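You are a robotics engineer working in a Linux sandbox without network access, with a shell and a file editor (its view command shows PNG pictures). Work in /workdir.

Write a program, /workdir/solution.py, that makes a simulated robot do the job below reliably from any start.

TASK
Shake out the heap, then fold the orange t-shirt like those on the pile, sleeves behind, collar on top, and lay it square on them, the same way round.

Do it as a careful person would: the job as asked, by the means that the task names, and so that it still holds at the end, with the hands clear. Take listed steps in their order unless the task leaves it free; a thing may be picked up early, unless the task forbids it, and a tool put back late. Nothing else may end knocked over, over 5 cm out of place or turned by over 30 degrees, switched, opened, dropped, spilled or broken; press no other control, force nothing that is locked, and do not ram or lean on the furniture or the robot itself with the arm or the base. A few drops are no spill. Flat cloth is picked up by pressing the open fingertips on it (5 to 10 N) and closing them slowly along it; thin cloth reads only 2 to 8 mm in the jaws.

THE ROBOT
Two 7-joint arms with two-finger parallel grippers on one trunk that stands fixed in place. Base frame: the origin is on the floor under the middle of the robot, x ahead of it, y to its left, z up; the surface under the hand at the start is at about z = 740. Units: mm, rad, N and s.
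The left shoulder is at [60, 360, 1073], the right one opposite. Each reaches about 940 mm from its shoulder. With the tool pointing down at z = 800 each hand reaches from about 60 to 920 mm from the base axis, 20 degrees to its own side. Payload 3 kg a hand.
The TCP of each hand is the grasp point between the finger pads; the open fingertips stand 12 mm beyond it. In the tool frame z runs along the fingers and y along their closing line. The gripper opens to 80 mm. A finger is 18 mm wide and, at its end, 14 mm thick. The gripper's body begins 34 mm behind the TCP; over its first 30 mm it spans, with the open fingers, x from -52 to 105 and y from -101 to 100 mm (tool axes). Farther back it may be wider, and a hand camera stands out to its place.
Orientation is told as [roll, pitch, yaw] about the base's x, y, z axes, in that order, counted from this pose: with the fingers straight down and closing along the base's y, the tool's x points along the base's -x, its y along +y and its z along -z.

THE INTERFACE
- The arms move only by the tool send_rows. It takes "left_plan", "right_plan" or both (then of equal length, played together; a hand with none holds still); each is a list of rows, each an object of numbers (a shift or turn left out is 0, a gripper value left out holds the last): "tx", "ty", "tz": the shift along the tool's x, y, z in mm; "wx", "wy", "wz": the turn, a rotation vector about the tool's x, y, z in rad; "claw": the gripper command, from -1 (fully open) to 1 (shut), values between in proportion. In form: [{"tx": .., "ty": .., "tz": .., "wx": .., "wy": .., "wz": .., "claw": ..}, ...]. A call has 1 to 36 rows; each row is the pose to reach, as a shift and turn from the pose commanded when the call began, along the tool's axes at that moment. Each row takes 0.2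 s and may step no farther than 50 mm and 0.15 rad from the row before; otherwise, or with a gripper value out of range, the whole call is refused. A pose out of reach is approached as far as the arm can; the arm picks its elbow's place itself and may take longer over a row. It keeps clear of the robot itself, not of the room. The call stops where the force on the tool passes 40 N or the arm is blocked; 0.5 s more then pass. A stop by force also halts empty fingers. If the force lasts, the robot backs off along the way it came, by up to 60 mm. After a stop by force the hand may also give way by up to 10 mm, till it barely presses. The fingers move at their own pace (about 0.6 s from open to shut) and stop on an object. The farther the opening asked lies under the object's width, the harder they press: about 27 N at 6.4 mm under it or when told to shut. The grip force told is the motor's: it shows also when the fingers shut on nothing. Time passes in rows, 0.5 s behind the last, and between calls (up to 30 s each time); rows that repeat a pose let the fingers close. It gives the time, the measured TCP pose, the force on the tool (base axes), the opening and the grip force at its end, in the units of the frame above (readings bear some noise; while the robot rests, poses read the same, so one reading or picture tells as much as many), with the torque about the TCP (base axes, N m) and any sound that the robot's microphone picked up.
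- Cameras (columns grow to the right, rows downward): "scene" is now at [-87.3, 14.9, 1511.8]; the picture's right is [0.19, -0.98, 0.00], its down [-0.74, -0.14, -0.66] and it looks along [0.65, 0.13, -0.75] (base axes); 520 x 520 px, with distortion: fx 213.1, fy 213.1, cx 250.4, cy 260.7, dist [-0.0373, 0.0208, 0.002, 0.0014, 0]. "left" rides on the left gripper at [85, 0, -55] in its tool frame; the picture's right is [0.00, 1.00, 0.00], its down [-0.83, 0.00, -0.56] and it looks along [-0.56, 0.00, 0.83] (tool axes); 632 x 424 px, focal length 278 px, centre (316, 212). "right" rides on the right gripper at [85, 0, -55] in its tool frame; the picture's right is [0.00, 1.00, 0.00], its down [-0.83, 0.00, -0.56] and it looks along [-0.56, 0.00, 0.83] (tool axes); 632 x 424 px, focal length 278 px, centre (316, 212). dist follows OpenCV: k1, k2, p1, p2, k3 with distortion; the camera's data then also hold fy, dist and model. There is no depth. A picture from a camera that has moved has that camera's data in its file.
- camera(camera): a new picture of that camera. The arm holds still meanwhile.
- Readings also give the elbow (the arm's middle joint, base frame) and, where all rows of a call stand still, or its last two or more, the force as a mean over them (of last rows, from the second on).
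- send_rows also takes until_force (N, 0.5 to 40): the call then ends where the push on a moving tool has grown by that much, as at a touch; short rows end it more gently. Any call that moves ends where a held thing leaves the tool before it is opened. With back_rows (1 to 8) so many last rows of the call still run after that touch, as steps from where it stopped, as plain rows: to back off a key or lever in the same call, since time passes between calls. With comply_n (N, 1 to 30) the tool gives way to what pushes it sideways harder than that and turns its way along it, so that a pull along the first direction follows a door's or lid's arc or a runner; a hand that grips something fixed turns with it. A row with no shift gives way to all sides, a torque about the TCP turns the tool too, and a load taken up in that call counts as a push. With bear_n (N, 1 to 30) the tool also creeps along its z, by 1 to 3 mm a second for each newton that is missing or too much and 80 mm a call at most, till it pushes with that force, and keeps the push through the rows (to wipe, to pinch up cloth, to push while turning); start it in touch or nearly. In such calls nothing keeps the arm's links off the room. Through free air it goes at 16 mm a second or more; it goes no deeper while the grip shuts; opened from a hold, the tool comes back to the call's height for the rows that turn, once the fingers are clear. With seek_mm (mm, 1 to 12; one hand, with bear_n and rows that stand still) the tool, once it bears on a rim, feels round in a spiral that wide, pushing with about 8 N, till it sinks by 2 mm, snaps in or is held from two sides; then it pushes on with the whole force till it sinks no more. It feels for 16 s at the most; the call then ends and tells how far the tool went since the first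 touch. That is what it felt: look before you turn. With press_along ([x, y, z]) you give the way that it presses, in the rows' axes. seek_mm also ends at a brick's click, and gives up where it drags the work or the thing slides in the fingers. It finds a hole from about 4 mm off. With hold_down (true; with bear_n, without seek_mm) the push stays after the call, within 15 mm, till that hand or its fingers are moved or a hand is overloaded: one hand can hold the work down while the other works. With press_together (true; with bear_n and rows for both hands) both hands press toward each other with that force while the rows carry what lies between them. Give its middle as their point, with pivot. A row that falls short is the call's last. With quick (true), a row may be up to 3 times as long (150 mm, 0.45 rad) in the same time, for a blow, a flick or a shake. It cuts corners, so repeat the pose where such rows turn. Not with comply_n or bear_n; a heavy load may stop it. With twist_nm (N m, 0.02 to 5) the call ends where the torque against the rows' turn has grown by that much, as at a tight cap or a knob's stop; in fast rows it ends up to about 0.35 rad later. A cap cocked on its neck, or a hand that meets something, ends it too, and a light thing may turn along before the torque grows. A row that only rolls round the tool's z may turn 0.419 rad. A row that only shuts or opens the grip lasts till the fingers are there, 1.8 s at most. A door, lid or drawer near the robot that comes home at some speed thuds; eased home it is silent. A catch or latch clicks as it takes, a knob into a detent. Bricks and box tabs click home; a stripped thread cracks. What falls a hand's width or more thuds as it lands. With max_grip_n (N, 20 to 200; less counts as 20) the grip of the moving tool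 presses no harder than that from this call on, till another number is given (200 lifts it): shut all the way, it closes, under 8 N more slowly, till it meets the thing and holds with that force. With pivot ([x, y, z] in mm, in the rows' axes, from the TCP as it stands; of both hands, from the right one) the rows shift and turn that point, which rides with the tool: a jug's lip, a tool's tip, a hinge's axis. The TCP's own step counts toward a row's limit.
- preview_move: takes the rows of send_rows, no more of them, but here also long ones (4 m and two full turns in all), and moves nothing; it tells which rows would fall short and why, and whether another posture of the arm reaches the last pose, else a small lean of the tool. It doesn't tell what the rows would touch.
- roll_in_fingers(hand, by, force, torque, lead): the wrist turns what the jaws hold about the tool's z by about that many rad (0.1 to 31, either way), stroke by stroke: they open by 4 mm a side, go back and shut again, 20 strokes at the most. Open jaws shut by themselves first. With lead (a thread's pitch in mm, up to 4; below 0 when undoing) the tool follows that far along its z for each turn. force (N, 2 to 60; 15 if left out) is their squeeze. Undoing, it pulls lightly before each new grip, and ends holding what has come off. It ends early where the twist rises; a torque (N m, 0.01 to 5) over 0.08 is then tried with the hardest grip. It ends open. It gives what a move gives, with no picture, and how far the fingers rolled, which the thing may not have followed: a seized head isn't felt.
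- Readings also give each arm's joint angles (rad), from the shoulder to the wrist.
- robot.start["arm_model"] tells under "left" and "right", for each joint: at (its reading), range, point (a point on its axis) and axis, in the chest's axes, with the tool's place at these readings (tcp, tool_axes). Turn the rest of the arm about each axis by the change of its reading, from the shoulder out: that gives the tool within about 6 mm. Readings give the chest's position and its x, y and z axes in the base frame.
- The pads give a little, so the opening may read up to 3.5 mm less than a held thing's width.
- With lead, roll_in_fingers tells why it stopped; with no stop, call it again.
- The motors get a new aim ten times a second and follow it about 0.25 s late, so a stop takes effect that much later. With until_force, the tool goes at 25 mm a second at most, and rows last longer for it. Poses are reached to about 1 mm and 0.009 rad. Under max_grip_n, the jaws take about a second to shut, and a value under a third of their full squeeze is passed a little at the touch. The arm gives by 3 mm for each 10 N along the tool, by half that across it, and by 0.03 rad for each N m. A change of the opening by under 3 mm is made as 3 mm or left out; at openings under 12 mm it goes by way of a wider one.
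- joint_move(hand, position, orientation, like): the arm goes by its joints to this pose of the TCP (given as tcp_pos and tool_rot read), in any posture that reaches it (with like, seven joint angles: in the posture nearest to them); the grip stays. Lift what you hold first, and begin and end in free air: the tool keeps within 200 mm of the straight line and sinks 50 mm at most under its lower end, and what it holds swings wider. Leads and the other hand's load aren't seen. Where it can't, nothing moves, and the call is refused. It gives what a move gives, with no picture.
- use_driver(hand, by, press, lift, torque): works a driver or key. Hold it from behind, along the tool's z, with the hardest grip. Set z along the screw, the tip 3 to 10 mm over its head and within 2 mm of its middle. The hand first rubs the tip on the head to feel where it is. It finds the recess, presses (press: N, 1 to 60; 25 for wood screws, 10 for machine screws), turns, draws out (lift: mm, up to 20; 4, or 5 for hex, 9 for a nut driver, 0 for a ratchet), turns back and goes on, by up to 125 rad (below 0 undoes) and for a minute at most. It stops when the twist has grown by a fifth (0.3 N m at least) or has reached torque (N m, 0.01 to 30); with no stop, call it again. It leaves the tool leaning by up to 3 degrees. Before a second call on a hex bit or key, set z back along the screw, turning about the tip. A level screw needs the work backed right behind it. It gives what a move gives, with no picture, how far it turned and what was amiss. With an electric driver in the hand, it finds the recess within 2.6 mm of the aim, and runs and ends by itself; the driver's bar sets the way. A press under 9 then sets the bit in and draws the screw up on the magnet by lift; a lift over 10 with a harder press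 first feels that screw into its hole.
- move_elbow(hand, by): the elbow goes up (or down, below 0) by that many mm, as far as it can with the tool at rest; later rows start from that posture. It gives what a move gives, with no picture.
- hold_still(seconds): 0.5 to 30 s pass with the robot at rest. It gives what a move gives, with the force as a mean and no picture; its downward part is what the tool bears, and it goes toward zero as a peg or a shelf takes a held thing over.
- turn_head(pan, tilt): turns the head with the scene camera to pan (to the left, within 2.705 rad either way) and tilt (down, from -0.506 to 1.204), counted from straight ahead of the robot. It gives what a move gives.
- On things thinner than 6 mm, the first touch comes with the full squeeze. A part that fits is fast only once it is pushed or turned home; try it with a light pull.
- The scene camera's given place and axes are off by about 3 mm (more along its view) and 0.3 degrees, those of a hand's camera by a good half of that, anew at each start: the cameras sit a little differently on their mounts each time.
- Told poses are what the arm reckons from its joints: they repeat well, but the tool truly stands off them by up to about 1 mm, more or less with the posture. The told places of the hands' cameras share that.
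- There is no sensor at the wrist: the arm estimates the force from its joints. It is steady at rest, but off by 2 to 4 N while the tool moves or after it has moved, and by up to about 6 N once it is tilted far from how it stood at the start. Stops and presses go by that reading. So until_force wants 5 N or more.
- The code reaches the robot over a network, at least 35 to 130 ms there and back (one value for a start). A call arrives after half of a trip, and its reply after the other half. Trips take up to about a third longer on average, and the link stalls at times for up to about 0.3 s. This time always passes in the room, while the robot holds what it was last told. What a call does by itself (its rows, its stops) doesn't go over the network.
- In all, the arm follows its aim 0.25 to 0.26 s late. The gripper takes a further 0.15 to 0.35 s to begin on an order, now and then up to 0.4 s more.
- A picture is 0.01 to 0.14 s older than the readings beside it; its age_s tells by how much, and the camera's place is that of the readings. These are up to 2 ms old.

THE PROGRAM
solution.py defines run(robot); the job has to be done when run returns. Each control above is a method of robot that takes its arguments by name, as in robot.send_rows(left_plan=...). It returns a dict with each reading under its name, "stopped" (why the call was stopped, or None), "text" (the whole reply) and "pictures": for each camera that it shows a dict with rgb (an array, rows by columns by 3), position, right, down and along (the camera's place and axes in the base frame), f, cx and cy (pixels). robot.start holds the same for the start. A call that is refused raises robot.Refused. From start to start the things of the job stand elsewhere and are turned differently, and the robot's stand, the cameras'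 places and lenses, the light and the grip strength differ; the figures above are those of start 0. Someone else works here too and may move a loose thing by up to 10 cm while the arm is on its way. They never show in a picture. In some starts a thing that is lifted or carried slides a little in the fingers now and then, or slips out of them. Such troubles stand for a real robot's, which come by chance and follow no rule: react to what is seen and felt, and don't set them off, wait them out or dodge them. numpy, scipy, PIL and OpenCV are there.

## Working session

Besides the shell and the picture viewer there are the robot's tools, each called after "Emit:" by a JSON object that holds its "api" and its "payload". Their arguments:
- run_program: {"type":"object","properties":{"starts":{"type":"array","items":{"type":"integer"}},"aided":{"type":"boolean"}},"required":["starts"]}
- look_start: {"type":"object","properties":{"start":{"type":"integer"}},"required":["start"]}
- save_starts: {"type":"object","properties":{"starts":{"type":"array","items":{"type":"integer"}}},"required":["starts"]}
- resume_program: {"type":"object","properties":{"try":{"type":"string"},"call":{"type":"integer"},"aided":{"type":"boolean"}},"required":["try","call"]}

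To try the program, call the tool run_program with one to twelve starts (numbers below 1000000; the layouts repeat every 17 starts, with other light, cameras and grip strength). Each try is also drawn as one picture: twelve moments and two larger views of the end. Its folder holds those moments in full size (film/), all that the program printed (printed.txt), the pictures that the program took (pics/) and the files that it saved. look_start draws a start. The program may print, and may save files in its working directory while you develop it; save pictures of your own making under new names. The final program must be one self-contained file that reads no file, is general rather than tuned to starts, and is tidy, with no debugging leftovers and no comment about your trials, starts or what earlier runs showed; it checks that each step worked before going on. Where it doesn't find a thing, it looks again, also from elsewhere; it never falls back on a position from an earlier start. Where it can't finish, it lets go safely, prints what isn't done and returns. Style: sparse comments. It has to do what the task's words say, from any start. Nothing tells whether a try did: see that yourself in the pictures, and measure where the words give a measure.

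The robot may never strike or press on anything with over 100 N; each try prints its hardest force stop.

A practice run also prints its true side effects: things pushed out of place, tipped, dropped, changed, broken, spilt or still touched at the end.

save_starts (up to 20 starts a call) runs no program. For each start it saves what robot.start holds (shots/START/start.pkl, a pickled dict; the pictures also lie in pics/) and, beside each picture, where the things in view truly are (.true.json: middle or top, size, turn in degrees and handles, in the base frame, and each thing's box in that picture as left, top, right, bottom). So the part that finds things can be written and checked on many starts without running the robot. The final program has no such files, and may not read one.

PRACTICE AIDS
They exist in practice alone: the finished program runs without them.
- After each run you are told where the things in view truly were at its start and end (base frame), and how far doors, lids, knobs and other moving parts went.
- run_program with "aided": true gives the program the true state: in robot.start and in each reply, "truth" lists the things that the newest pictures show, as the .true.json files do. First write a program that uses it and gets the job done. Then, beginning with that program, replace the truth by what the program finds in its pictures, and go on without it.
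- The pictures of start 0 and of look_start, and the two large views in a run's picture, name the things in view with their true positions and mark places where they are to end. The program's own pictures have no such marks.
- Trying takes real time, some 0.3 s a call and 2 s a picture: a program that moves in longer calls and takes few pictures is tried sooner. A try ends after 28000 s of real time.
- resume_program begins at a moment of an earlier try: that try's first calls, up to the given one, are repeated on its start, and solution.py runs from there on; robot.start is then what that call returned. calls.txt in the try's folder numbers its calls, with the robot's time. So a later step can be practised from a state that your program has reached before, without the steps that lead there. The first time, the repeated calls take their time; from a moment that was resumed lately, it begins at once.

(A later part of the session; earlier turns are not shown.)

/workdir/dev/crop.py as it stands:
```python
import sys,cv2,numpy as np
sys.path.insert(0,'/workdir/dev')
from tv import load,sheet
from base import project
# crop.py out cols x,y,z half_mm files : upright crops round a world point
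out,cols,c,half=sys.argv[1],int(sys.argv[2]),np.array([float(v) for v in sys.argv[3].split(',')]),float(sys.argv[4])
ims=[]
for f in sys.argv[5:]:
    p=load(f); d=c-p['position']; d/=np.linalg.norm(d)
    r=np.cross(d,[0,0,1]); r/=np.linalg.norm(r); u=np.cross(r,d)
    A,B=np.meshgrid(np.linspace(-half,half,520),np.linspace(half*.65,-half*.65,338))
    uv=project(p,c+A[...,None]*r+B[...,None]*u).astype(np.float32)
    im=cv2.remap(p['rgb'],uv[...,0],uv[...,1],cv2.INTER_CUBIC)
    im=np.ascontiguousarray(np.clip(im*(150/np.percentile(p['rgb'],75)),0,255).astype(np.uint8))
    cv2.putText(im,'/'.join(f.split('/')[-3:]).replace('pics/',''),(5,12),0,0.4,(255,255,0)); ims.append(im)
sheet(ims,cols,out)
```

View /workdir/v/m.png

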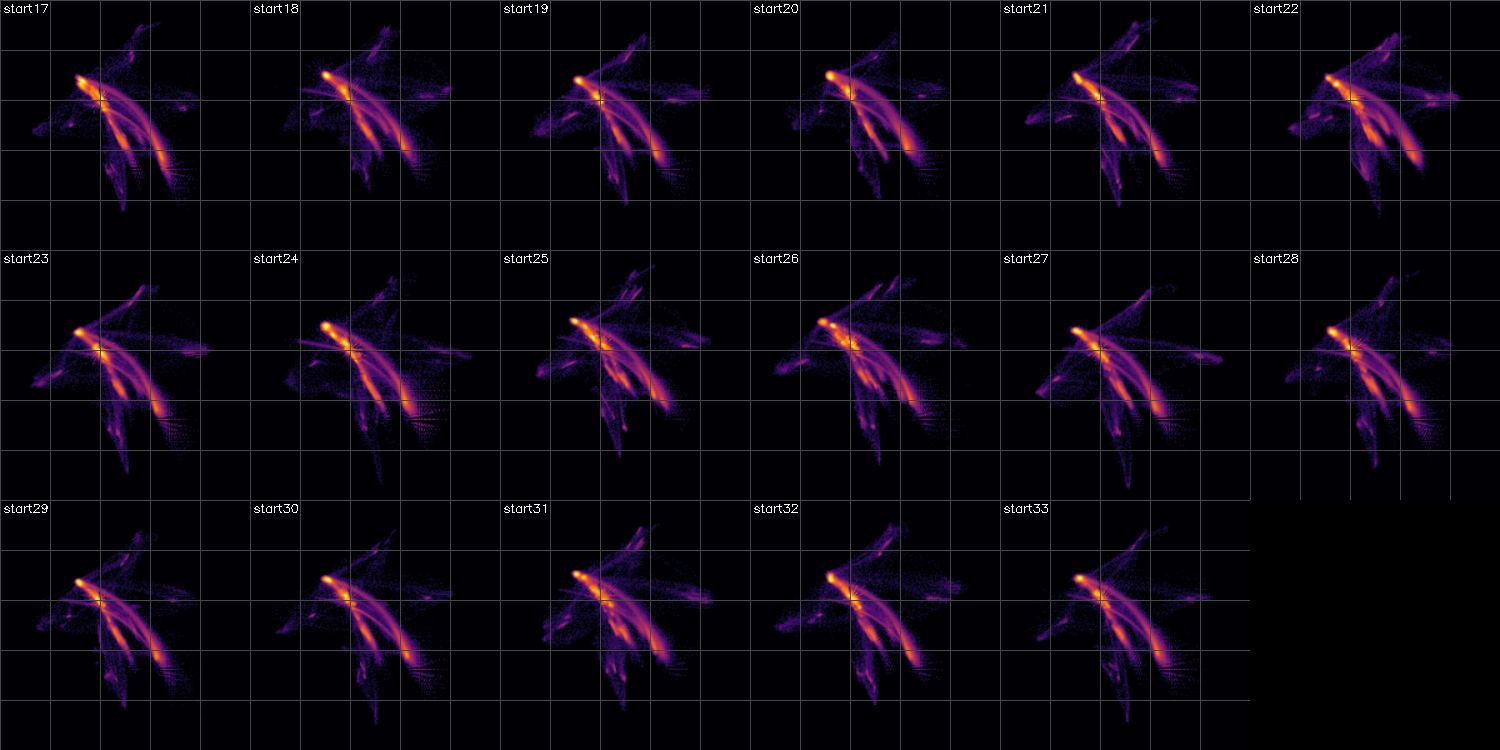

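```bash
cd /workdir; ls; ls dev runs; cat dev/base.py; cat dev/dbg.py
```

```text
dev
pics
runs
shots
solution.py
start0
v
dev:
base.py
carry.sh
crop.py
dbg.py
e1.py
e10.py
e11.py
e12.py
e13.py
e14.py
e15.py
e16.py
e2.py
e3.py
e4.py
e5.py
e6.py
e7.py
e8.py
e9.py
mont.py
tv.py

runs:
002_start1
003_start0
004_start0
004_start11
004_start3
005_start0
006_start0
007_start0
008_start0
009_start0
010_start0
011_start0
012_start0
013_start0
014_start0
015_start0
016_start0
017_start0
018_start0
019_start0
020_start0
021_start0
022_start15
023_start17
023_start18
023_start19
023_start20
023_start21
023_start22
023_start23
023_start24
023_start25
023_start26
023_start27
023_start28
024_start29
024_start30
024_start31
024_start32
024_start33
import math
import time

import cv2
import numpy as np
from scipy import ndimage, optimize
from scipy.spatial.transform import Rotation as Rot

HANDS = ("left", "right")
DOWN = np.diag([-1.0, 1.0, -1.0])
OPEN, SHUT = -1.0, 1.0


def orient(yaw=0.0, pitch=0.0, roll=0.0):
    return Rot.from_euler("xyz", [roll, pitch, yaw]).as_matrix() @ DOWN


def claw(width):
    return float(np.clip(1 - width / 40.0, -1, 1))


class Arms:
    def __init__(self, robot):
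        self.robot = robot
        self.last = dict(robot.start)

    def note(self, reply):
        self.last.update(reply)
        return reply

    def pos(self, h):
        return np.array(self.last[h + "_tcp_pos"], float)

    def rot(self, h):
        r, p, y = self.last[h + "_tool_rot"]
        return orient(y, p, r)

    def rows(self, h, poses):
        p0, r0 = self.pos(h), self.rot(h)
        out = []
        for p, r, c in poses:
            t = r0.T @ (np.asarray(p, float) - p0)
            w = Rot.from_matrix(r0.T @ r).as_rotvec()
            row = dict(zip(("tx", "ty", "tz", "wx", "wy", "wz"), map(float, (*t, *w))))
            if c is not None:
                row["claw"] = float(c)
            out.append(row)
        return out

    def play(self, tracks, **kw):
        n = len(next(iter(tracks.values())))
        for i in range(0, n, 36):
            plans = {h + "_plan": self.rows(h, t[i:i + 36]) for h, t in tracks.items()}
            reply = self.note(self.robot.send_rows(**plans, **kw))
            if "short" in reply["text"]:
                print([t for t in reply["text"].split("\n") if "short" in t])
            if reply["stopped"]:
                print("stopped:", reply["stopped"])
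                break
        return reply

    def path(self, ways, step=44.0, turn=0.13):
        """ways: hand -> list of (position, rotation, claw); None keeps the last."""
        cur = {h: (self.pos(h), self.rot(h)) for h in ways}
        tracks = {h: [] for h in ways}
        for k in range(len(next(iter(ways.values())))):
            goal, n = {}, 1
            for h, w in ways.items():
                p, r, c = (tuple(w[k]) + (None, None))[:3]
                p = cur[h][0] if p is None else np.asarray(p, float)
                r = cur[h][1] if r is None else r
                v = Rot.from_matrix(cur[h][1].T @ r).as_rotvec()
                goal[h] = p, r, c, v
                n = max(n, math.ceil(np.linalg.norm(p - cur[h][0]) / step), math.ceil(np.linalg.norm(v) / turn))
            for h, (p, r, c, v) in goal.items():
                p0, r0 = cur[h]
                for i in range(1, n + 1):
                    s = i / n
                    tracks[h].append((p0 + s * (p - p0), r0 @ Rot.from_rotvec(s * v).as_matrix(), c))
                cur[h] = p, r
        return tracks

    def go(self, ways, step=44.0, turn=0.13, **kw):
        return self.play(self.path(ways, step, turn), **kw)

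    def look(self, cam):
        return self.note(self.robot.camera(camera=cam))["pictures"][cam]


def project(pic, pts):
    d = np.asarray(pts, float) - pic["position"]
    z = np.maximum(d @ pic["along"], 1e-6)
    x, y = d @ pic["right"] / z, d @ pic["down"] / z
    if pic.get("dist") is not None:
        k1, k2, p1, p2, k3 = pic["dist"]
        r2 = np.minimum(x * x + y * y, 6.0)
        g = 1 + r2 * (k1 + r2 * (k2 + r2 * k3))
        x, y = (x * g + 2 * p1 * x * y + p2 * (r2 + 2 * x * x), y * g + p1 * (r2 + 2 * y * y) + 2 * p2 * x * y)
    return np.stack([pic["cx"] + pic["f"] * x, pic["cy"] + pic.get("fy", pic["f"]) * y], -1)


class Chain:
    """Kinematics of one arm, from the robot's own model."""

    def __init__(self, start, h):
        m = start["arm_model"][h]
        chest, axes = np.array(start["chest position"]), np.array(start["chest axes"])
        self.at, self.range = np.array(m["at"]), np.array(m["range"])
        self.point = np.array(m["point"]) @ axes + chest
        self.axis = np.array(m["axis"]) @ axes
        self.axis /= np.linalg.norm(self.axis, axis=1)[:, None]
        self.tcp = np.array(m["tcp"]) @ axes + chest
        self.tool = Rot.from_matrix((np.array(m["tool_axes"]) @ axes).T).as_matrix()
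        self.shoulder = self.point[0]

    def forward(self, q):
        r, t, points = np.eye(3), np.zeros(3), []
        for turn, p in zip(Rot.from_rotvec(self.axis * (q - self.at)[:, None]).as_matrix(), self.point):
            points.append(r @ p + t)
            r, t = r @ turn, t + r @ (p - turn @ p)
        return r @ self.tcp + t, r @ self.tool, points

    def solve(self, pos, rot, swivel=0.0):
        def error(q):
            p, r, _ = self.forward(q)
            return np.r_[p - pos, 300 * Rot.from_matrix(r @ rot.T).as_rotvec(), 3 * (q[2] - swivel)]
        low, high = self.range[:, 0] + 0.05, self.range[:, 1] - 0.05
        fit = optimize.least_squares(error, np.clip(self.at, low, high), bounds=(low, high), max_nfev=60)
        return fit.x, float(np.linalg.norm(fit.fun[:6]))


def euler(rot):
    return [float(v) for v in Rot.from_matrix(rot @ DOWN).as_euler("xyz")]

T0 = time.time()
def shirt_truth(r):
    tr = r.get('truth')
    if isinstance(tr, dict): tr = tr.get('things')
    for t in tr or []:
        if t['name'] == 'orange t-shirt': return t
def rep(a, s):
    r = a.last
    print(f"[{s}] real {time.time()-T0:.0f} clock {r['clock']}", *(f"{h[0]}: {r[h+'_tcp_pos']} w{r[h+'_width']} g{r[h+'_grip_force']} Fz{r[h+'_ft_force'][2]} E{[round(v) for v in r[h+'_elbow']]}" for h in HANDS), flush=True)
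def see(a, cam):
    p = a.look(cam); t = shirt_truth(a.last)
    if t: print('   truth', cam, t['own_corners'], 'neck', t['neck'], 'open', t['lies_open'], 'top', t['top_z'])
    return p

def P(x,y,z): return np.array([x,y,z],float)
def Z(p,z): return np.array([p[0],p[1],z],float)
def pinch(a, spec, width=35, force=7, z0=760, hover=830):
    w=claw(width)
    a.go({h:[(Z(p,max(hover,a.pos(h)[2]-1000)),R,w),(Z(p,z0),)] for h,(p,R) in spec.items()})
    a.play({h:[(a.pos(h),a.rot(h),w)]*4 for h in spec},bear_n=force); rep(a,'bear')
    a.play({h:[(a.pos(h),a.rot(h),c_) for c_ in list(np.linspace(w,1,5))] for h in spec},bear_n=force); rep(a,'shut')
def topview(a,x=640,y=60,h='left',z=1080,pitch=0.4):
    a.go({h:[(P(x,y,z),orient(0,pitch),OPEN)]}); return see(a,h)
def arc(p,q,hgt,zend,n=6,z0=754,R0=None,R1=None):
    out=[]
    for s in np.linspace(0,1,n+1)[1:]:
        t=(1-math.cos(math.pi*s))/2*0.5+0.5*s
        R=None if R1 is None else R0@Rot.from_rotvec(s*Rot.from_matrix(R0.T@R1).as_rotvec()).as_matrix()
        out.append((Z(np.array(p)+t*(np.array(q)-np.array(p)), z0+(zend-z0)*s+hgt*math.sin(math.pi*s)),R))
    return out
def pinch2(a, spec, force=7, z0=761, hover=810, n=6):
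    # spec: hand -> (inner finger's point, outward unit vector, width, R)
    c={h:np.array(p,float)+np.array(u,float)*w/2 for h,(p,u,w,R) in spec.items()}
    a.go({h:[(Z(c[h],hover),s[3],claw(s[2])),(Z(c[h],z0),)] for h,s in spec.items()})
    a.play({h:[(a.pos(h),a.rot(h),claw(s[2]))]*3 for h,s in spec.items()},bear_n=force); rep(a,'bear')
    a.play({h:[(a.pos(h)-Z(np.array(u,float)*(w/2-1)*s,0),a.rot(h),claw(w*(1-s))) for s in np.linspace(0,1,n+1)[1:]] for h,(p,u,w,R) in spec.items()},bear_n=force); rep(a,'shut')

def elbows(a):
    for h in HANDS:
        r=a.note(a.robot.move_elbow(hand=h,by=200))
    rep(a,'elbows')
def jm(a,ch,h,p,R,sw=0.0):
    q,e=ch[h].solve(np.array(p,float),R,sw)
    try:
        r=a.note(a.robot.joint_move(hand=h,position=[float(v) for v in p],orientation=euler(R),like=[float(v) for v in q]))
    except a.robot.Refused as ex:
        print('refused',ex); return
    print('   jm want',np.round(q,2),round(e,1),'got',r[h+'_joint angles'],r['stopped'])
```

```bash
cd /workdir; for i in 3 4 5 6 7; do echo "#### e$i"; cat dev/e$i.py; done
```

```text
#### e3

def run(robot):
    a = Arms(robot)
    RL, RR = orient(-math.pi/2), orient(math.pi/2)
    def both(x,z,half,y=0): return {'left':([x,y+half,z],RL),'right':([x,y-half,z],RR)}
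    def seq(*ps): return {h:[p[h] for p in ps] for h in HANDS}
    r=a.go(seq(both(790,1100,220),both(790,1030,220),both(520,800,220),both(440,770,220))); rep(a,'lay'); print(r['text'][:150])
    a.go({h:[(None,None,claw(40))] for h in HANDS}); rep(a,'open')
    a.go({'left':[([440,240,850],),([640,60,1080],orient(0,0.4),OPEN)],'right':[([440,-230,850],),([450,-400,1100],None,OPEN)]}); rep(a,'up')
    see(a,'left'); see(a,'scene')
#### e4

def run(robot):
    a = Arms(robot)
    RL, RR = orient(-math.pi/2), orient(math.pi/2)
    def both(x,z,half,y=0): return {'left':([x,y+half,z],RL),'right':([x,y-half,z],RR)}
    def seq(*ps): return {h:[p[h] for p in ps] for h in HANDS}
    pinch(a,{'left':((711,103),RL),'right':((688,-170),RR)},width=35)
    see(a,'left'); see(a,'right')
    a.go(seq(both(690,800,135,-30),both(520,1000,135,0),both(450,1260,137,20))); rep(a,'lift'); see(a,'scene'); see(a,'left')
    ps=[both(450+dx,1260+dz,137,20) for dx,dz in [(40,50),(-40,-50),(40,50),(-40,-50),(0,0),(0,0)]]
    a.play({h:[(np.array(p[h][0],float),p[h][1],None) for p in ps] for h in HANDS},quick=True); rep(a,'shake'); see(a,'scene')
    r=a.go(seq(both(330,1200,137,20),both(360,1130,137,20),both(720,800,137,20),both(790,765,137,20))); rep(a,'lay')
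    a.go({h:[(None,None,claw(40))] for h in HANDS}); rep(a,'open')
    a.go({'left':[([790,170,850],),([640,60,1080],orient(0,0.4),OPEN)],'right':[([790,-140,850],),([450,-400,1100],None,OPEN)]}); rep(a,'up')
    see(a,'left')
#### e5

def arc(p,q,hgt,zend,n=6,z0=754):
    out=[]
    for s in np.linspace(0,1,n+1)[1:]:
        t=(1-math.cos(math.pi*s))/2*0.5+0.5*s
        out.append((Z(np.array(p)+t*(np.array(q)-np.array(p)), z0+(zend-z0)*s+hgt*math.sin(math.pi*s)),))
    return out
def run(robot):
    a = Arms(robot)
    R0=orient(0)
    a.go({'left':[(P(640,250,1000),R0)]})
    pl,pr=(785,182),(500,-180)
    pinch(a,{'left':(pl,R0),'right':(pr,orient(math.pi))},width=35,hover=860)
    a.go({'left':arc(pl,(785,72),35,768),'right':arc(pr,(500,45),70,770)}); rep(a,'fold')
    see(a,'scene');see(a,'left');see(a,'right')
    a.go({h:[(None,None,claw(30))] for h in HANDS}); rep(a,'open')
    a.go({'left':[([785,72,850],),([600,150,1000],),([610,60,1080],orient(0,0.45),OPEN)],'right':[([500,45,850],),([500,-200,900],),([450,-400,1100],orient(0),OPEN)]}); rep(a,'up')
    see(a,'left')
#### e6

def run(robot):
    a = Arms(robot)
    # right hand looks level at the left hand
    RH=orient(math.pi/2,-0.97)
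    a.go({'left':[(P(550,200,1000),orient(0))],'right':[(P(550,-100,1080),RH)]}); rep(a,'a'); see(a,'right')
    a.go({'left':[(P(550,200,1000),orient(-math.pi/2))]}); rep(a,'a'); see(a,'right')
    a.go({'left':[(P(550,200,1000),orient(-math.pi/2),SHUT)]}); rep(a,'a'); see(a,'right')
    a.go({'right':[(P(480,150,800),RH,OPEN)],'left':[(P(600,400,1100),orient(0),OPEN)]}) if 0 else None
    a.go({'left':[(P(600,400,1100),orient(0),OPEN)],'right':[(P(500,-250,1100),orient(0))]})
    a.go({'left':[(P(380,480,860),orient(-0.4,-0.3))]}); see(a,'left')
    def pv(name,L,R):
        t0=time.time()
        plans={'left_plan':a.rows('left',[(p,r,None) for p,r in L]),'right_plan':a.rows('right',[(p,r,None) for p,r in R])}
        r=robot.preview_move(**plans); print(name,round(time.time()-t0,1),{k:v for k,v in r.items() if k not in('truth','pictures')})
    a.go({'left':[(P(450,300,1000),orient(0))],'right':[(P(700,-250,1000),orient(0))]})
    for t in (0,-0.35):
        pv('P right %s'%t,[(P(520,-150,900),orient(0,t)),(P(520,-150,755),orient(0,t)),(P(520,-90,800),orient(0,t)),(P(520,-35,765),orient(0,t))],
           [(P(815,-185,900),orient(0,-0.3)),(P(815,-185,755),orient(0,-0.3)),(P(815,-70,830),orient(0,-0.35)),(P(815,45,770),orient(0.3,-0.4))])
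    pv('half',[(P(520,80,900),orient(-math.pi/2)),(P(520,80,755),orient(-math.pi/2)),(P(400,80,900),orient(-math.pi/2)),(P(750,80,770),orient(-math.pi/2))],
           [(P(520,-80,900),orient(math.pi/2)),(P(520,-80,755),orient(math.pi/2)),(P(400,-80,900),orient(math.pi/2)),(P(750,-80,770),orient(math.pi/2))])
#### e7

def run(robot):
    a = Arms(robot)
    RF=orient(0,-0.15); RN=orient(0,-0.35)
    far,near,sg='left','right',-1
    pf,qf,pn,qn=(785,155),(785,92),(478,178),(478,72)
    a.go({far:[(P(700,-sg*250,1000),RF),(Z(pf,880),RF)],near:[(P(450,sg*150,950),RN),(Z(pn,880),RN)]}); rep(a,'pre')
    pinch2(a,{far:(pf,(0,1),30,RF),near:(pn,(0,1),34,RN)})
    see(a,far); see(a,near)
    a.go({far:arc(pf,qf,25,766),near:arc(pn,qn,48,771)}); rep(a,'fold')
    a.go({h:[(None,None,claw(26))] for h in HANDS}); rep(a,'open')
    a.go({h:[(a.pos(h)+P(0,sg*35,2),),(a.pos(h)+P(0,sg*38,80),)] for h in HANDS})
    a.go({'left':[(P(520,250,950),orient(0))],'right':[(P(520,-250,950),orient(0))]}); rep(a,'apart')
    a.go({'right':[(P(450,-380,1050),orient(0))]})
    topview(a,610,60,pitch=0.5)
    RL, RR = orient(-math.pi/2), orient(math.pi/2)
    a.go({'left':[(P(750,150,950),RL)],'right':[(P(720,-100,950),RR)]})
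    pl,pr=(785,100),(788,-46)
    pinch2(a,{'left':(pl,(1,0),32,RL),'right':(pr,(1,0),32,RR)})
    see(a,'left'); see(a,'right')
    a.go({'left':arc(pl,(412,100),150,772,10),'right':arc(pr,(412,-46),150,772,10)}); rep(a,'fold')
    a.go({h:[(None,None,claw(26))] for h in HANDS}); rep(a,'open')
    a.go({h:[(a.pos(h)+P(-35,0,2),),(a.pos(h)+P(-38,0,80),)] for h in HANDS})
    a.go({'left':[(P(520,250,950),orient(0))],'right':[(P(450,-380,1000),orient(0))]}); rep(a,'apart')
    topview(a,560,40,z=980,pitch=0.6)
```

```bash
cd /workdir; for i in 2 8 9 10 11 12 13 14 15 16; do echo "#### e$i"; cat dev/e$i.py; done; cat dev/tv.py; cat dev/carry.sh
```

```text
#### e2

def run(robot):
    a = Arms(robot)
    t = shirt_truth(robot.start)
    c = np.array(t['centre']); pr = np.array(t['own_corners'][2]); pl = np.array(t['own_corners'][3])
    RL, RR = orient(-math.pi/2), orient(math.pi/2)
    pr[2]=pl[2]=0
    u=(pl-pr)/np.linalg.norm(pl-pr); n=np.array([u[1],-u[0],0])
    pr=pr+n*12+u*5; pl=pl+u*5
    Z=lambda p,z:np.array([p[0],p[1],z])
    w=claw(45)
    a.go({'left':[(Z(pl,900),RL,w),(Z(pl,760),)],'right':[(Z(pr,900),RR,w),(Z(pr,760),)]}); rep(a,'down')
    see(a,'left'); see(a,'right')
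    r=a.play({h:[(a.pos(h),a.rot(h),w)]*4 for h in HANDS},bear_n=7); rep(a,'bear'); print(r['text'][:400])
    r=a.play({h:[(a.pos(h),a.rot(h),c_) for c_ in list(np.linspace(w,1,7))+[1,1]] for h in HANDS},bear_n=7); rep(a,'shut')
    see(a,'left'); see(a,'right')
    a.go({'left':[(Z(pl,850),),([560,300,1250],)],'right':[(Z(pr,850),),([560,-60,1250],)]}); rep(a,'lift')
    see(a,'scene')
    a.go({'left':[([560,330,1250],)],'right':[([560,-90,1250],)]}); rep(a,'stretch')
    see(a,'scene'); see(a,'left')
#### e8

def run(robot):
    a = Arms(robot); rep(a,'start')
    elbows(a)
    RL, RR = orient(-math.pi/2,-0.3), orient(math.pi/2,-0.3)
    a.go({'left':[(P(750,150,900),RL)],'right':[(P(720,-100,900),RR)]}); rep(a,'pre')
    pl,pr=(783,84),(785,-44)
    pinch2(a,{'left':(pl,(1,0),32,RL),'right':(pr,(1,0),32,RR)},z0=763)
    see(a,'left'); see(a,'right')
    a.go({'left':arc(pl,(420,92),150,778,10),'right':arc(pr,(420,-44),150,778,10)}); rep(a,'fold')
    a.go({h:[(None,None,claw(26))] for h in HANDS}); rep(a,'open')
    a.go({h:[(a.pos(h)+P(-35,0,0),),(a.pos(h)+P(-38,0,80),)] for h in HANDS}); rep(a,'up')
    a.go({'left':[(P(520,150,950),orient(0))],'right':[(P(450,-380,1000),orient(0))]}); rep(a,'apart')
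    elbows(a)
    topview(a,560,40,z=980,pitch=0.6)
#### e9

def run(robot):
    a = Arms(robot); rep(a,'start')
    ch={h:Chain(robot.start,h) for h in HANDS}
    RL = orient(-math.pi/2)
    jm(a,ch,'right',P(450,-330,950),orient(1.3,-0.9)); rep(a,'jm')
    jm(a,ch,'left',P(576,27,900),RL); rep(a,'jm')
    pinch2(a,{'left':((554,27),(1,0),40,RL)},force=11,z0=760,hover=820); see(a,'right')
    a.go({'left':[(P(545,27,820),)]}); see(a,'right')
    a.go({'left':[(P(500,27,900),),(P(470,27,1020),)]}); rep(a,'up'); see(a,'right'); see(a,'scene')
    d=np.array([0.92,-0.39]); c=np.array([546,414]); R=orient(-math.pi/2-0.4)
    a.go({'left':[(Z(c+d*125,1020),R)]}); rep(a,'over')
    jm(a,ch,'right',P(450,0,950),orient(1.3,-0.8)); rep(a,'jm'); see(a,'right')
    a.go({'left':[(Z(c+d*110,990),R),(Z(c+d*50,935),)]},step=30); see(a,'right')
    a.go({'left':[(Z(c-d*30,860),)]},step=30); see(a,'right')
    a.go({'left':[(Z(c-d*85,808),)]},step=30); rep(a,'laid'); see(a,'right')
    a.go({'left':[(None,None,claw(36))]}); rep(a,'open')
    a.go({'left':[(Z(c-d*85,900),),(P(500,380,1000),orient(0,0.3))]}); see(a,'right')
    topview(a,590,400,z=1000,pitch=0.6); rep(a,'end')
#### e10

def run(robot):
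    a = Arms(robot); rep(a,'start')
    ch={h:Chain(robot.start,h) for h in HANDS}
    RL, RR = orient(-math.pi/2,-0.3), orient(math.pi/2,-0.3)
    jm(a,ch,'left',P(576,110,900),RL); jm(a,ch,'right',P(576,-60,900),RR); rep(a,'jm')
    pinch2(a,{'left':((556,92),(1,0),36,RL),'right':((556,-40),(1,0),36,RR)},z0=766,hover=820)
    def both(c,z,th,half=68):
        n=np.array([-math.sin(th),math.cos(th)]); Rz=Rot.from_euler('z',th).as_matrix()
        return {'left':(Z(np.array(c)+n*half,z),Rz@RL),'right':(Z(np.array(c)-n*half,z),Rz@RR)}
    def seq(*ps): return {h:[p[h] for p in ps] for h in HANDS}
    a.go(seq(both((545,26),820,0),both((500,26),900,0),both((470,26),1010,0))); rep(a,'up'); see(a,'scene'); see(a,'left')
    th=-0.4; d=np.array([math.cos(th),math.sin(th)]); c=np.array([520,130])
    a.go(seq(both(c+d*130,1010,th),both(c+d*125,960,th))); rep(a,'over'); see(a,'scene')
    a.go(seq(both(c+d*70,915,th),both(c-d*30,835,th),both(c-d*85,772,th)),step=30); rep(a,'laid'); see(a,'left')
    a.go({h:[(None,None,claw(34))] for h in HANDS}); rep(a,'open')
    a.go({h:[(a.pos(h)+Z(-d*10,100),)] for h in HANDS})
    jm(a,ch,'right',P(400,-280,850),orient(1.2,-0.9)); see(a,'right')
    jm(a,ch,'left',P(560,130,1000),orient(0,0.6)); topview(a,560,130,z=1000,pitch=0.6); rep(a,'end')
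#### e11

def run(robot):
    a = Arms(robot); rep(a,'start')
    ch={h:Chain(robot.start,h) for h in HANDS}
    th=-0.42; d=np.array([math.cos(th),math.sin(th)]); n=np.array([-d[1],d[0]]); c=np.array([546,414])
    R=orient(th)
    a.go({'right':[(P(400,-280,950),)]})
    jm(a,ch,'right',P(800,-20,860),orient(2.0,-0.75)); rep(a,'jm')
    e=np.array([545,208]); p=e-n*42
    jm(a,ch,'left',Z(p+n*18,900),R); rep(a,'jm')
    pinch2(a,{'left':(p,n,36,R)},z0=766,hover=820); see(a,'right')
    q=c+n*(87-42)
    a.go({'left':[(Z(p+n*15,800),),(Z(p+n*50,845),)]},step=30); rep(a,'up'); see(a,'right')
    a.go({'left':[(Z(q-n*110,845),)]},step=30); see(a,'right')
    a.go({'left':[(Z(q-n*40,820),),(Z(q,808),)]},step=30); rep(a,'laid'); see(a,'right')
    a.go({'left':[(Z(q+n*17,808),None,claw(36))]}); rep(a,'open')
    a.go({'left':[(Z(q+n*17,900),)]}); see(a,'right')
    topview(a,590,400,z=1000,pitch=0.6); rep(a,'end')
#### e12

def run(robot):
    a = Arms(robot); rep(a,'start')
    ch={h:Chain(robot.start,h) for h in HANDS}
    RL = orient(-math.pi/2)
    jm(a,ch,'right',P(450,-330,950),orient(1.3,-0.9)); rep(a,'jm')
    jm(a,ch,'left',P(420,27,900),RL); rep(a,'jm')
    pinch2(a,{'left':((440,24),(-1,0),42,RL)},force=11,z0=758,hover=820); see(a,'right')
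    a.go({'left':[(P(450,27,820),)]}); see(a,'right')
    a.go({'left':[(P(490,27,900),),(P(520,27,1020),)]}); rep(a,'up'); see(a,'right'); see(a,'scene')
    d=np.array([0.92,-0.39]); c=np.array([546,414]); R=orient(-math.pi/2-0.4)
    a.go({'left':[(Z(c-d*115,1020),R)]}); rep(a,'over')
    jm(a,ch,'right',P(450,0,950),orient(1.3,-0.8)); rep(a,'jm'); see(a,'right')
    a.go({'left':[(Z(c-d*110,965),R),(Z(c-d*60,920),)]},step=30); see(a,'right')
    a.go({'left':[(Z(c+d*15,855),)]},step=30); see(a,'right')
    a.go({'left':[(Z(c+d*62,803),)]},step=30); rep(a,'laid'); see(a,'right')
    a.go({'left':[(Z(c+d*80,803),None,claw(40))]}); rep(a,'open')
    a.go({'left':[(Z(c+d*85,900),),(P(560,380,1000),orient(0,0.3))]}); see(a,'right')
    topview(a,590,400,z=1000,pitch=0.6); rep(a,'end')
#### e13

def run(robot):
    a = Arms(robot); rep(a,'start')
    R=orient(-0.4); d=np.array([0.92,-0.39]); n=np.array([0.39,0.92]); c=np.array([546,414])
    for s in (-35,35):
        p=c-d*100+n*s
        a.go({'left':[(Z(p,860),R,OPEN),(Z(p,808),)]}); rep(a,'down')
        a.play({'left':[(a.pos('left'),R,OPEN)]*8},bear_n=15); rep(a,'press'); see(a,'right')
        a.go({'left':[(Z(p,880),R)]}); see(a,'right')
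    for s in (-35,35):
        p=c-d*30+n*s
        a.go({'left':[(Z(p,860),R,OPEN),(Z(p,816),),(Z(p-d*60,816),),(Z(p-d*60,880),)]},step=15); rep(a,'stroke')
        see(a,'right')
    topview(a,590,400,z=1000,pitch=0.6)
#### e14

def run(robot):
    a = Arms(robot); rep(a,'start')
    def f(s):
        l,r=a.last['left_ft_force'],a.last['right_ft_force']
        print(s,'gap',round(a.pos('left')[1]-a.pos('right')[1]),l,r,a.last['left_width'],a.last['right_width'],a.last['left_grip_force'],a.last['right_grip_force'],a.last['stopped'],a.last['clock'],flush=True)
    def both(g): return {'left':[(P(560,120+g/2,1250),)],'right':[(P(560,120-g/2,1250),)]}
    a.go(both(300)); f('in')
    r=a.go(both(520),step=10,until_force=5); f('until'); print(r['text'][:300]); see(a,'scene')
    a.go(both(380)); f('in')
    for g in range(400,521,15):
        a.go(both(g)); f('step')
        if a.last['right_ft_force'][1]-a.last['left_ft_force'][1]>24: break
    see(a,'scene')
#### e15

def run(robot):
    a = Arms(robot)
    def pv(name,W):
        r=robot.preview_move(**{h+'_plan':a.rows(h,[(p,r,None) for p,r in w]) for h,w in W.items()}); print(name,r['text'][:400],flush=True)
    def home():
        a.go({h:[(a.pos(h)+P(0,0,60),)] for h in HANDS})
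        a.go({'left':[(P(520,300,1000),orient(0))],'right':[(P(520,-300,1000),orient(0))]}); rep(a,'home'); elbows(a)
    home()
    for xh,yc,tf in ((865,0,-0.42),(800,40,-0.15),(700,100,0)):
      for far,near,s in (('right','left',-1),('left','right',1)):
        RF=orient(0,tf); 
        pf,qf,pn,qn=(xh-27,yc+s*144),(xh-27,yc+s*48),(xh-330,yc+s*185),(xh-330,yc+s*5)
        a.go({far:[(Z(pf,900),RF)],near:[(P(xh-330,yc-s*100,900),orient(0,-0.35))]}); rep(a,'pre')
        for tn,yw in ((-0.35,0),(0,0),(-0.2,0)):
            RN=orient(yw,tn)
            pv(f'{xh} {far} {tn}',{far:[(Z(pf,860),RF),(Z(pf,755),RF),(Z((np.array(pf)+qf)/2,795),RF),(Z(qf,766),RF)],near:[(Z(pn,860),RN),(Z(pn,755),RN),(Z((np.array(pn)+qn)/2,835),RN),(Z(qn,770),RN)]})
        a.go({far:[(Z(pf,875),RF)],near:[(Z(pn,875),orient(0,-0.35))]}); rep(a,'over'); see(a,'scene')
        a.go({far:[(Z(qf,875),)],near:[(Z(qn,875),)]}); rep(a,'folded')
        a.go({near:[(P(xh-330,yc-s*150,920),)]})
        home()
    for xh,yc in ((865,0),(865,-50)):
      for yw,t in ((90,-0.3),(60,-0.42),(70,-0.42)):
        RL,RR=orient(-math.radians(yw),t),orient(math.radians(yw),t)
        pv(f'half {xh} {yc} {yw}',{h:[(P(650,yc+s*150,950),R),(P(xh-22,yc+s*68,820),R),(P(xh-22,yc+s*68,757),R),(P(xh-200,yc+s*68,910),R),(P(xh-380,yc+s*68,775),R)] for h,s,R in (('left',1,RL),('right',-1,RR))})
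#### e16

def run(robot):
    a = Arms(robot)
    a.go({'left':[(P(470,370,1130),orient(0,0.55))],'right':[(P(470,-290,1130),orient(0,0.55))]}); a.look('left'); a.look('right')
    a.go({'left':[(P(650,370,1100),orient(0,0.3))],'right':[(P(650,-290,1100),orient(0,0.3))]}); a.look('left'); a.look('right')
    a.go({'left':[(P(620,80,1100),orient(0,0.3))],'right':[(P(450,-380,1100),orient(0,0.0))]}); a.look('left')
    a.go({'left':[(P(470,80,1130),orient(0,0.55))]}); see(a,'left'); rep(a,'end')
import sys, json, numpy as np, cv2
sys.path.insert(0,'/workdir/dev')
from base import project
def load(f):
    p=json.load(open(f[:-4]+'.json'))
    p={k:(np.array(v,float) if isinstance(v,list) else v) for k,v in p.items()}
    p['rgb']=cv2.imread(f)[:,:,::-1].copy(); return p
def top(f,z=743,x0=300,x1=1000,y0=-300,y1=500,s=1.0,grid=True):
    p=load(f)
    X,Y=np.meshgrid(np.arange(x1,x0,-1/s),np.arange(y1,y0,-1/s),indexing='ij')
    uv=project(p,np.stack([X,Y,np.full_like(X,z)],-1)).astype(np.float32)
    im=cv2.remap(p['rgb'],uv[...,0],uv[...,1],cv2.INTER_CUBIC)
    im=np.ascontiguousarray(np.clip(im*(140/np.percentile(p['rgb'],75)),0,255).astype(np.uint8))
    if grid:
        for x in range(int(np.ceil(x0/100))*100,int(x1),100):
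            for y in range(int(np.ceil(y0/100))*100,int(y1),100):
                cv2.drawMarker(im,(int((y1-y)*s),int((x1-x)*s)),(255,255,0),cv2.MARKER_CROSS,5)
            cv2.putText(im,str(x),(2,int((x1-x)*s)),0,0.35,(255,255,0))
        for y in range(int(np.ceil(y0/100))*100,int(y1),100): cv2.putText(im,str(y),(int((y1-y)*s),im.shape[0]-3),0,0.35,(255,255,0))
    cv2.putText(im,'/'.join(f.split('/')[-3:]).replace('pics/',''),(30,12),0,0.4,(255,255,255))
    return im
def sheet(ims,cols,out):
    h=max(i.shape[0] for i in ims); w=max(i.shape[1] for i in ims)
    W=np.zeros((((len(ims)+cols-1)//cols)*h,cols*w,3),np.uint8)
    for k,i in enumerate(ims): W[(k//cols)*h:(k//cols)*h+i.shape[0],(k%cols)*w:(k%cols)*w+i.shape[1]]=i
    cv2.imwrite(out,W[:,:,::-1])
if __name__=='__main__':
    out,cols,s,box=sys.argv[1],int(sys.argv[2]),float(sys.argv[3]),[float(v) for v in sys.argv[4].split(',')]
    sheet([top(f,box[4] if len(box)>4 else 743,*box[:4],s=s) for f in sys.argv[5:]],cols,out)
r=runs/$1; f=($r/pics/*right.png); python3 dev/crop.py v/a.png 3 500,27,880 230 ${f[@]:0:3} ; python3 dev/crop.py v/b.png 3 560,400,880 230 ${f[@]:3} ; python3 dev/tv.py v/c.png 1 1.5 380,720,250,580,805 $(ls $r/pics/*left.png | tail -1); python3 -c "
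import cv2,numpy as np
a,b,c=[cv2.imread(f'v/{n}.png') for n in 'abc']
m=np.vstack([a,b]); c=cv2.resize(c,(338,338)); m[-338:,-338:]=c; cv2.imwrite('v/m.png',m)"
```

```bash
cd /workdir; ls runs/012_start0 runs/012_start0/pics | head -60; cat runs/012_start0/calls.txt | cut -c1-150 | head -80; ls shots | head -30
```

```text
runs/012_start0:
calls.txt
film
film.png
pics
printed.txt
solution.py

runs/012_start0/pics:
081_left.json
081_left.png
090_left.json
090_left.png
091_right.json
091_right.png
101_left.json
101_left.png
1 4.2 s send_rows
2 4.3 s camera
3 4.4 s camera
4 5.9 s send_rows
5 14.9 s send_rows
6 15.1 s camera
7 15.2 s camera
8 18.5 s send_rows
9 18.6 s camera
10 19.5 s send_rows
11 19.6 s camera
12 19.7 s camera
13 24.4 s send_rows
14 25.6 s send_rows
15 29.3 s send_rows
16 29.4 s camera
17 29.6 s camera
18 34.0 s send_rows
19 35.5 s send_rows
20 39.5 s send_rows
21 39.7 s camera
22 39.8 s camera
23 44.4 s send_rows
24 44.5 s camera
25 44.7 s camera
26 47.7 s send_rows
27 47.9 s camera
28 52.7 s send_rows
29 53.9 s send_rows
30 58.3 s send_rows
31 58.5 s camera
32 62.5 s send_rows
33 64.7 s send_rows
34 66.4 s send_rows
35 67.8 s send_rows
36 73.1 s send_rows
37 73.2 s camera
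38 73.3 s camera
39 75.4 s send_rows
40 76.6 s send_rows
41 78.0 s send_rows
42 80.5 s send_rows
43 82.3 s send_rows
44 84.5 s send_rows
45 84.7 s camera
46 88.9 s send_rows
47 90.5 s send_rows
48 91.8 s send_rows
49 93.6 s send_rows
50 93.8 s camera
51 93.9 s camera
52 96.0 s send_rows
53 101.7 s send_rows
54 103.7 s send_rows
55 106.0 s send_rows
56 107.7 s send_rows
57 109.7 s send_rows
58 109.8 s camera
59 110.7 s move_elbow
60 112.3 s move_elbow
61 116.5 s send_rows
62 119.1 s send_rows
63 121.0 s send_rows
64 123.3 s send_rows
65 123.5 s camera
66 123.6 s camera
67 128.4 s send_rows
68 134.0 s send_rows
69 135.4 s send_rows
70 138.9 s send_rows
71 139.9 s move_elbow
72 141.1 s move_elbow
73 143.0 s send_rows
74 143.2 s camera
0
1
10
11
12
13
14
15
16
2
3
4
5
6
7
8
9
```

```bash
cd /workdir; python3 dev/tv.py v/s.png 3 0.75 300,900,-300,400 runs/006_start0/pics/021_left.png runs/007_start0/pics/040_left.png runs/010_start0/pics/079_left.png runs/011_start0/pics/094_left.png runs/012_start0/pics/101_left.png runs/017_start0/pics/132_left.png; for r in 008 009 010 011; do echo "### $r"; sed -n '/^def run/,$p' runs/${r}_start0/solution.py; done
```

```text
### 008
def run(robot):
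    a = Arms(robot)
    R0=orient(0)
    a.go({'left':[(P(640,250,1000),R0)]})
    pl,pr=(785,182),(500,-180)
    pinch(a,{'left':(pl,R0),'right':(pr,orient(math.pi))},width=35,hover=860)
    a.go({'left':arc(pl,(785,72),35,768),'right':arc(pr,(500,45),70,770)}); rep(a,'fold')
    see(a,'scene');see(a,'left');see(a,'right')
    a.go({h:[(None,None,claw(30))] for h in HANDS}); rep(a,'open')
    a.go({'left':[([785,72,850],),([600,150,1000],),([610,60,1080],orient(0,0.45),OPEN)],'right':[([500,45,850],),([500,-200,900],),([450,-400,1100],orient(0),OPEN)]}); rep(a,'up')
    see(a,'left')
### 009
def run(robot):
    a = Arms(robot)
    # right hand looks level at the left hand
    RH=orient(math.pi/2,-0.97)
    a.go({'left':[(P(550,200,1000),orient(0))],'right':[(P(550,-100,1080),RH)]}); rep(a,'a'); see(a,'right')
    a.go({'left':[(P(550,200,1000),orient(-math.pi/2))]}); rep(a,'a'); see(a,'right')
    a.go({'left':[(P(550,200,1000),orient(-math.pi/2),SHUT)]}); rep(a,'a'); see(a,'right')
    a.go({'right':[(P(480,150,800),RH,OPEN)],'left':[(P(600,400,1100),orient(0),OPEN)]}) if 0 else None
    a.go({'left':[(P(600,400,1100),orient(0),OPEN)],'right':[(P(500,-250,1100),orient(0))]})
    a.go({'left':[(P(380,480,860),orient(-0.4,-0.3))]}); see(a,'left')
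    def pv(name,L,R):
        t0=time.time()
        plans={'left_plan':a.rows('left',[(p,r,None) for p,r in L]),'right_plan':a.rows('right',[(p,r,None) for p,r in R])}
        r=robot.preview_move(**plans); print(name,round(time.time()-t0,1),{k:v for k,v in r.items() if k not in('truth','pictures')})
    a.go({'left':[(P(450,300,1000),orient(0))],'right':[(P(700,-250,1000),orient(0))]})
    for t in (0,-0.35):
        pv('P right %s'%t,[(P(520,-150,900),orient(0,t)),(P(520,-150,755),orient(0,t)),(P(520,-90,800),orient(0,t)),(P(520,-35,765),orient(0,t))],
           [(P(815,-185,900),orient(0,-0.3)),(P(815,-185,755),orient(0,-0.3)),(P(815,-70,830),orient(0,-0.35)),(P(815,45,770),orient(0.3,-0.4))])
    pv('half',[(P(520,80,900),orient(-math.pi/2)),(P(520,80,755),orient(-math.pi/2)),(P(400,80,900),orient(-math.pi/2)),(P(750,80,770),orient(-math.pi/2))],
           [(P(520,-80,900),orient(math.pi/2)),(P(520,-80,755),orient(math.pi/2)),(P(400,-80,900),orient(math.pi/2)),(P(750,-80,770),orient(math.pi/2))])
### 010
def run(robot):
    a = Arms(robot)
    RF=orient(0,-0.15); RN=orient(0,-0.35)
    for far,near,pf,qf,pn,qn,sg in (('right','left',(785,-125),(785,-8),(475,-169),(475,33),1),('left','right',(785,182),(785,68),(475,217),(475,37),-1)):
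        a.go({far:[(P(700,-sg*250,1000),RF)],near:[(P(450,sg*150,950),RN)]}); rep(a,'pre')
        a.go({far:[(Z(pf,880),RF)],near:[(Z(pn,880),RN)]}); rep(a,'pre')
        pinch(a,{far:(pf,RF),near:(pn,RN)},width=30,hover=800)
        see(a,far); see(a,near)
        a.go({far:arc(pf,qf,38,766),near:arc(pn,qn,75,769)}); rep(a,'fold')
        a.go({h:[(None,None,claw(26))] for h in HANDS}); rep(a,'open')
        a.go({h:[(a.pos(h)+P(0,sg*22,2),),(a.pos(h)+P(0,sg*25,80),)] for h in HANDS})
        a.go({'left':[(P(520,250,950),orient(0))],'right':[(P(520,-250,950),orient(0))]}); rep(a,'apart')
        a.go({'right':[(P(450,-380,1050),orient(0))]})
        topview(a,610,60,pitch=0.5)
### 011
def run(robot):
    a = Arms(robot)
    RF=orient(0,-0.15); RN=orient(0,-0.35)
    far,near,sg='left','right',-1
    pf,qf,pn,qn=(785,155),(785,92),(478,178),(478,72)
    a.go({far:[(P(700,-sg*250,1000),RF),(Z(pf,880),RF)],near:[(P(450,sg*150,950),RN),(Z(pn,880),RN)]}); rep(a,'pre')
    pinch2(a,{far:(pf,(0,1),30,RF),near:(pn,(0,1),34,RN)})
    see(a,far); see(a,near)
    a.go({far:arc(pf,qf,25,766),near:arc(pn,qn,48,771)}); rep(a,'fold')
    a.go({h:[(None,None,claw(26))] for h in HANDS}); rep(a,'open')
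    a.go({h:[(a.pos(h)+P(0,sg*35,2),),(a.pos(h)+P(0,sg*38,80),)] for h in HANDS})
    a.go({'left':[(P(520,250,950),orient(0))],'right':[(P(520,-250,950),orient(0))]}); rep(a,'apart')
    a.go({'right':[(P(450,-380,1050),orient(0))]})
    topview(a,610,60,pitch=0.5)
    RL, RR = orient(-math.pi/2), orient(math.pi/2)
    a.go({'left':[(P(750,150,950),RL)],'right':[(P(720,-100,950),RR)]})
    pl,pr=(785,100),(788,-46)
    pinch2(a,{'left':(pl,(1,0),32,RL),'right':(pr,(1,0),32,RR)})
    see(a,'left'); see(a,'right')
    a.go({'left':arc(pl,(412,100),150,772,10),'right':arc(pr,(412,-46),150,772,10)}); rep(a,'fold')
    a.go({h:[(None,None,claw(26))] for h in HANDS}); rep(a,'open')
    a.go({h:[(a.pos(h)+P(-35,0,2),),(a.pos(h)+P(-38,0,80),)] for h in HANDS})
    a.go({'left':[(P(520,250,950),orient(0))],'right':[(P(450,-380,1000),orient(0))]}); rep(a,'apart')
    topview(a,560,40,z=980,pitch=0.6)
```

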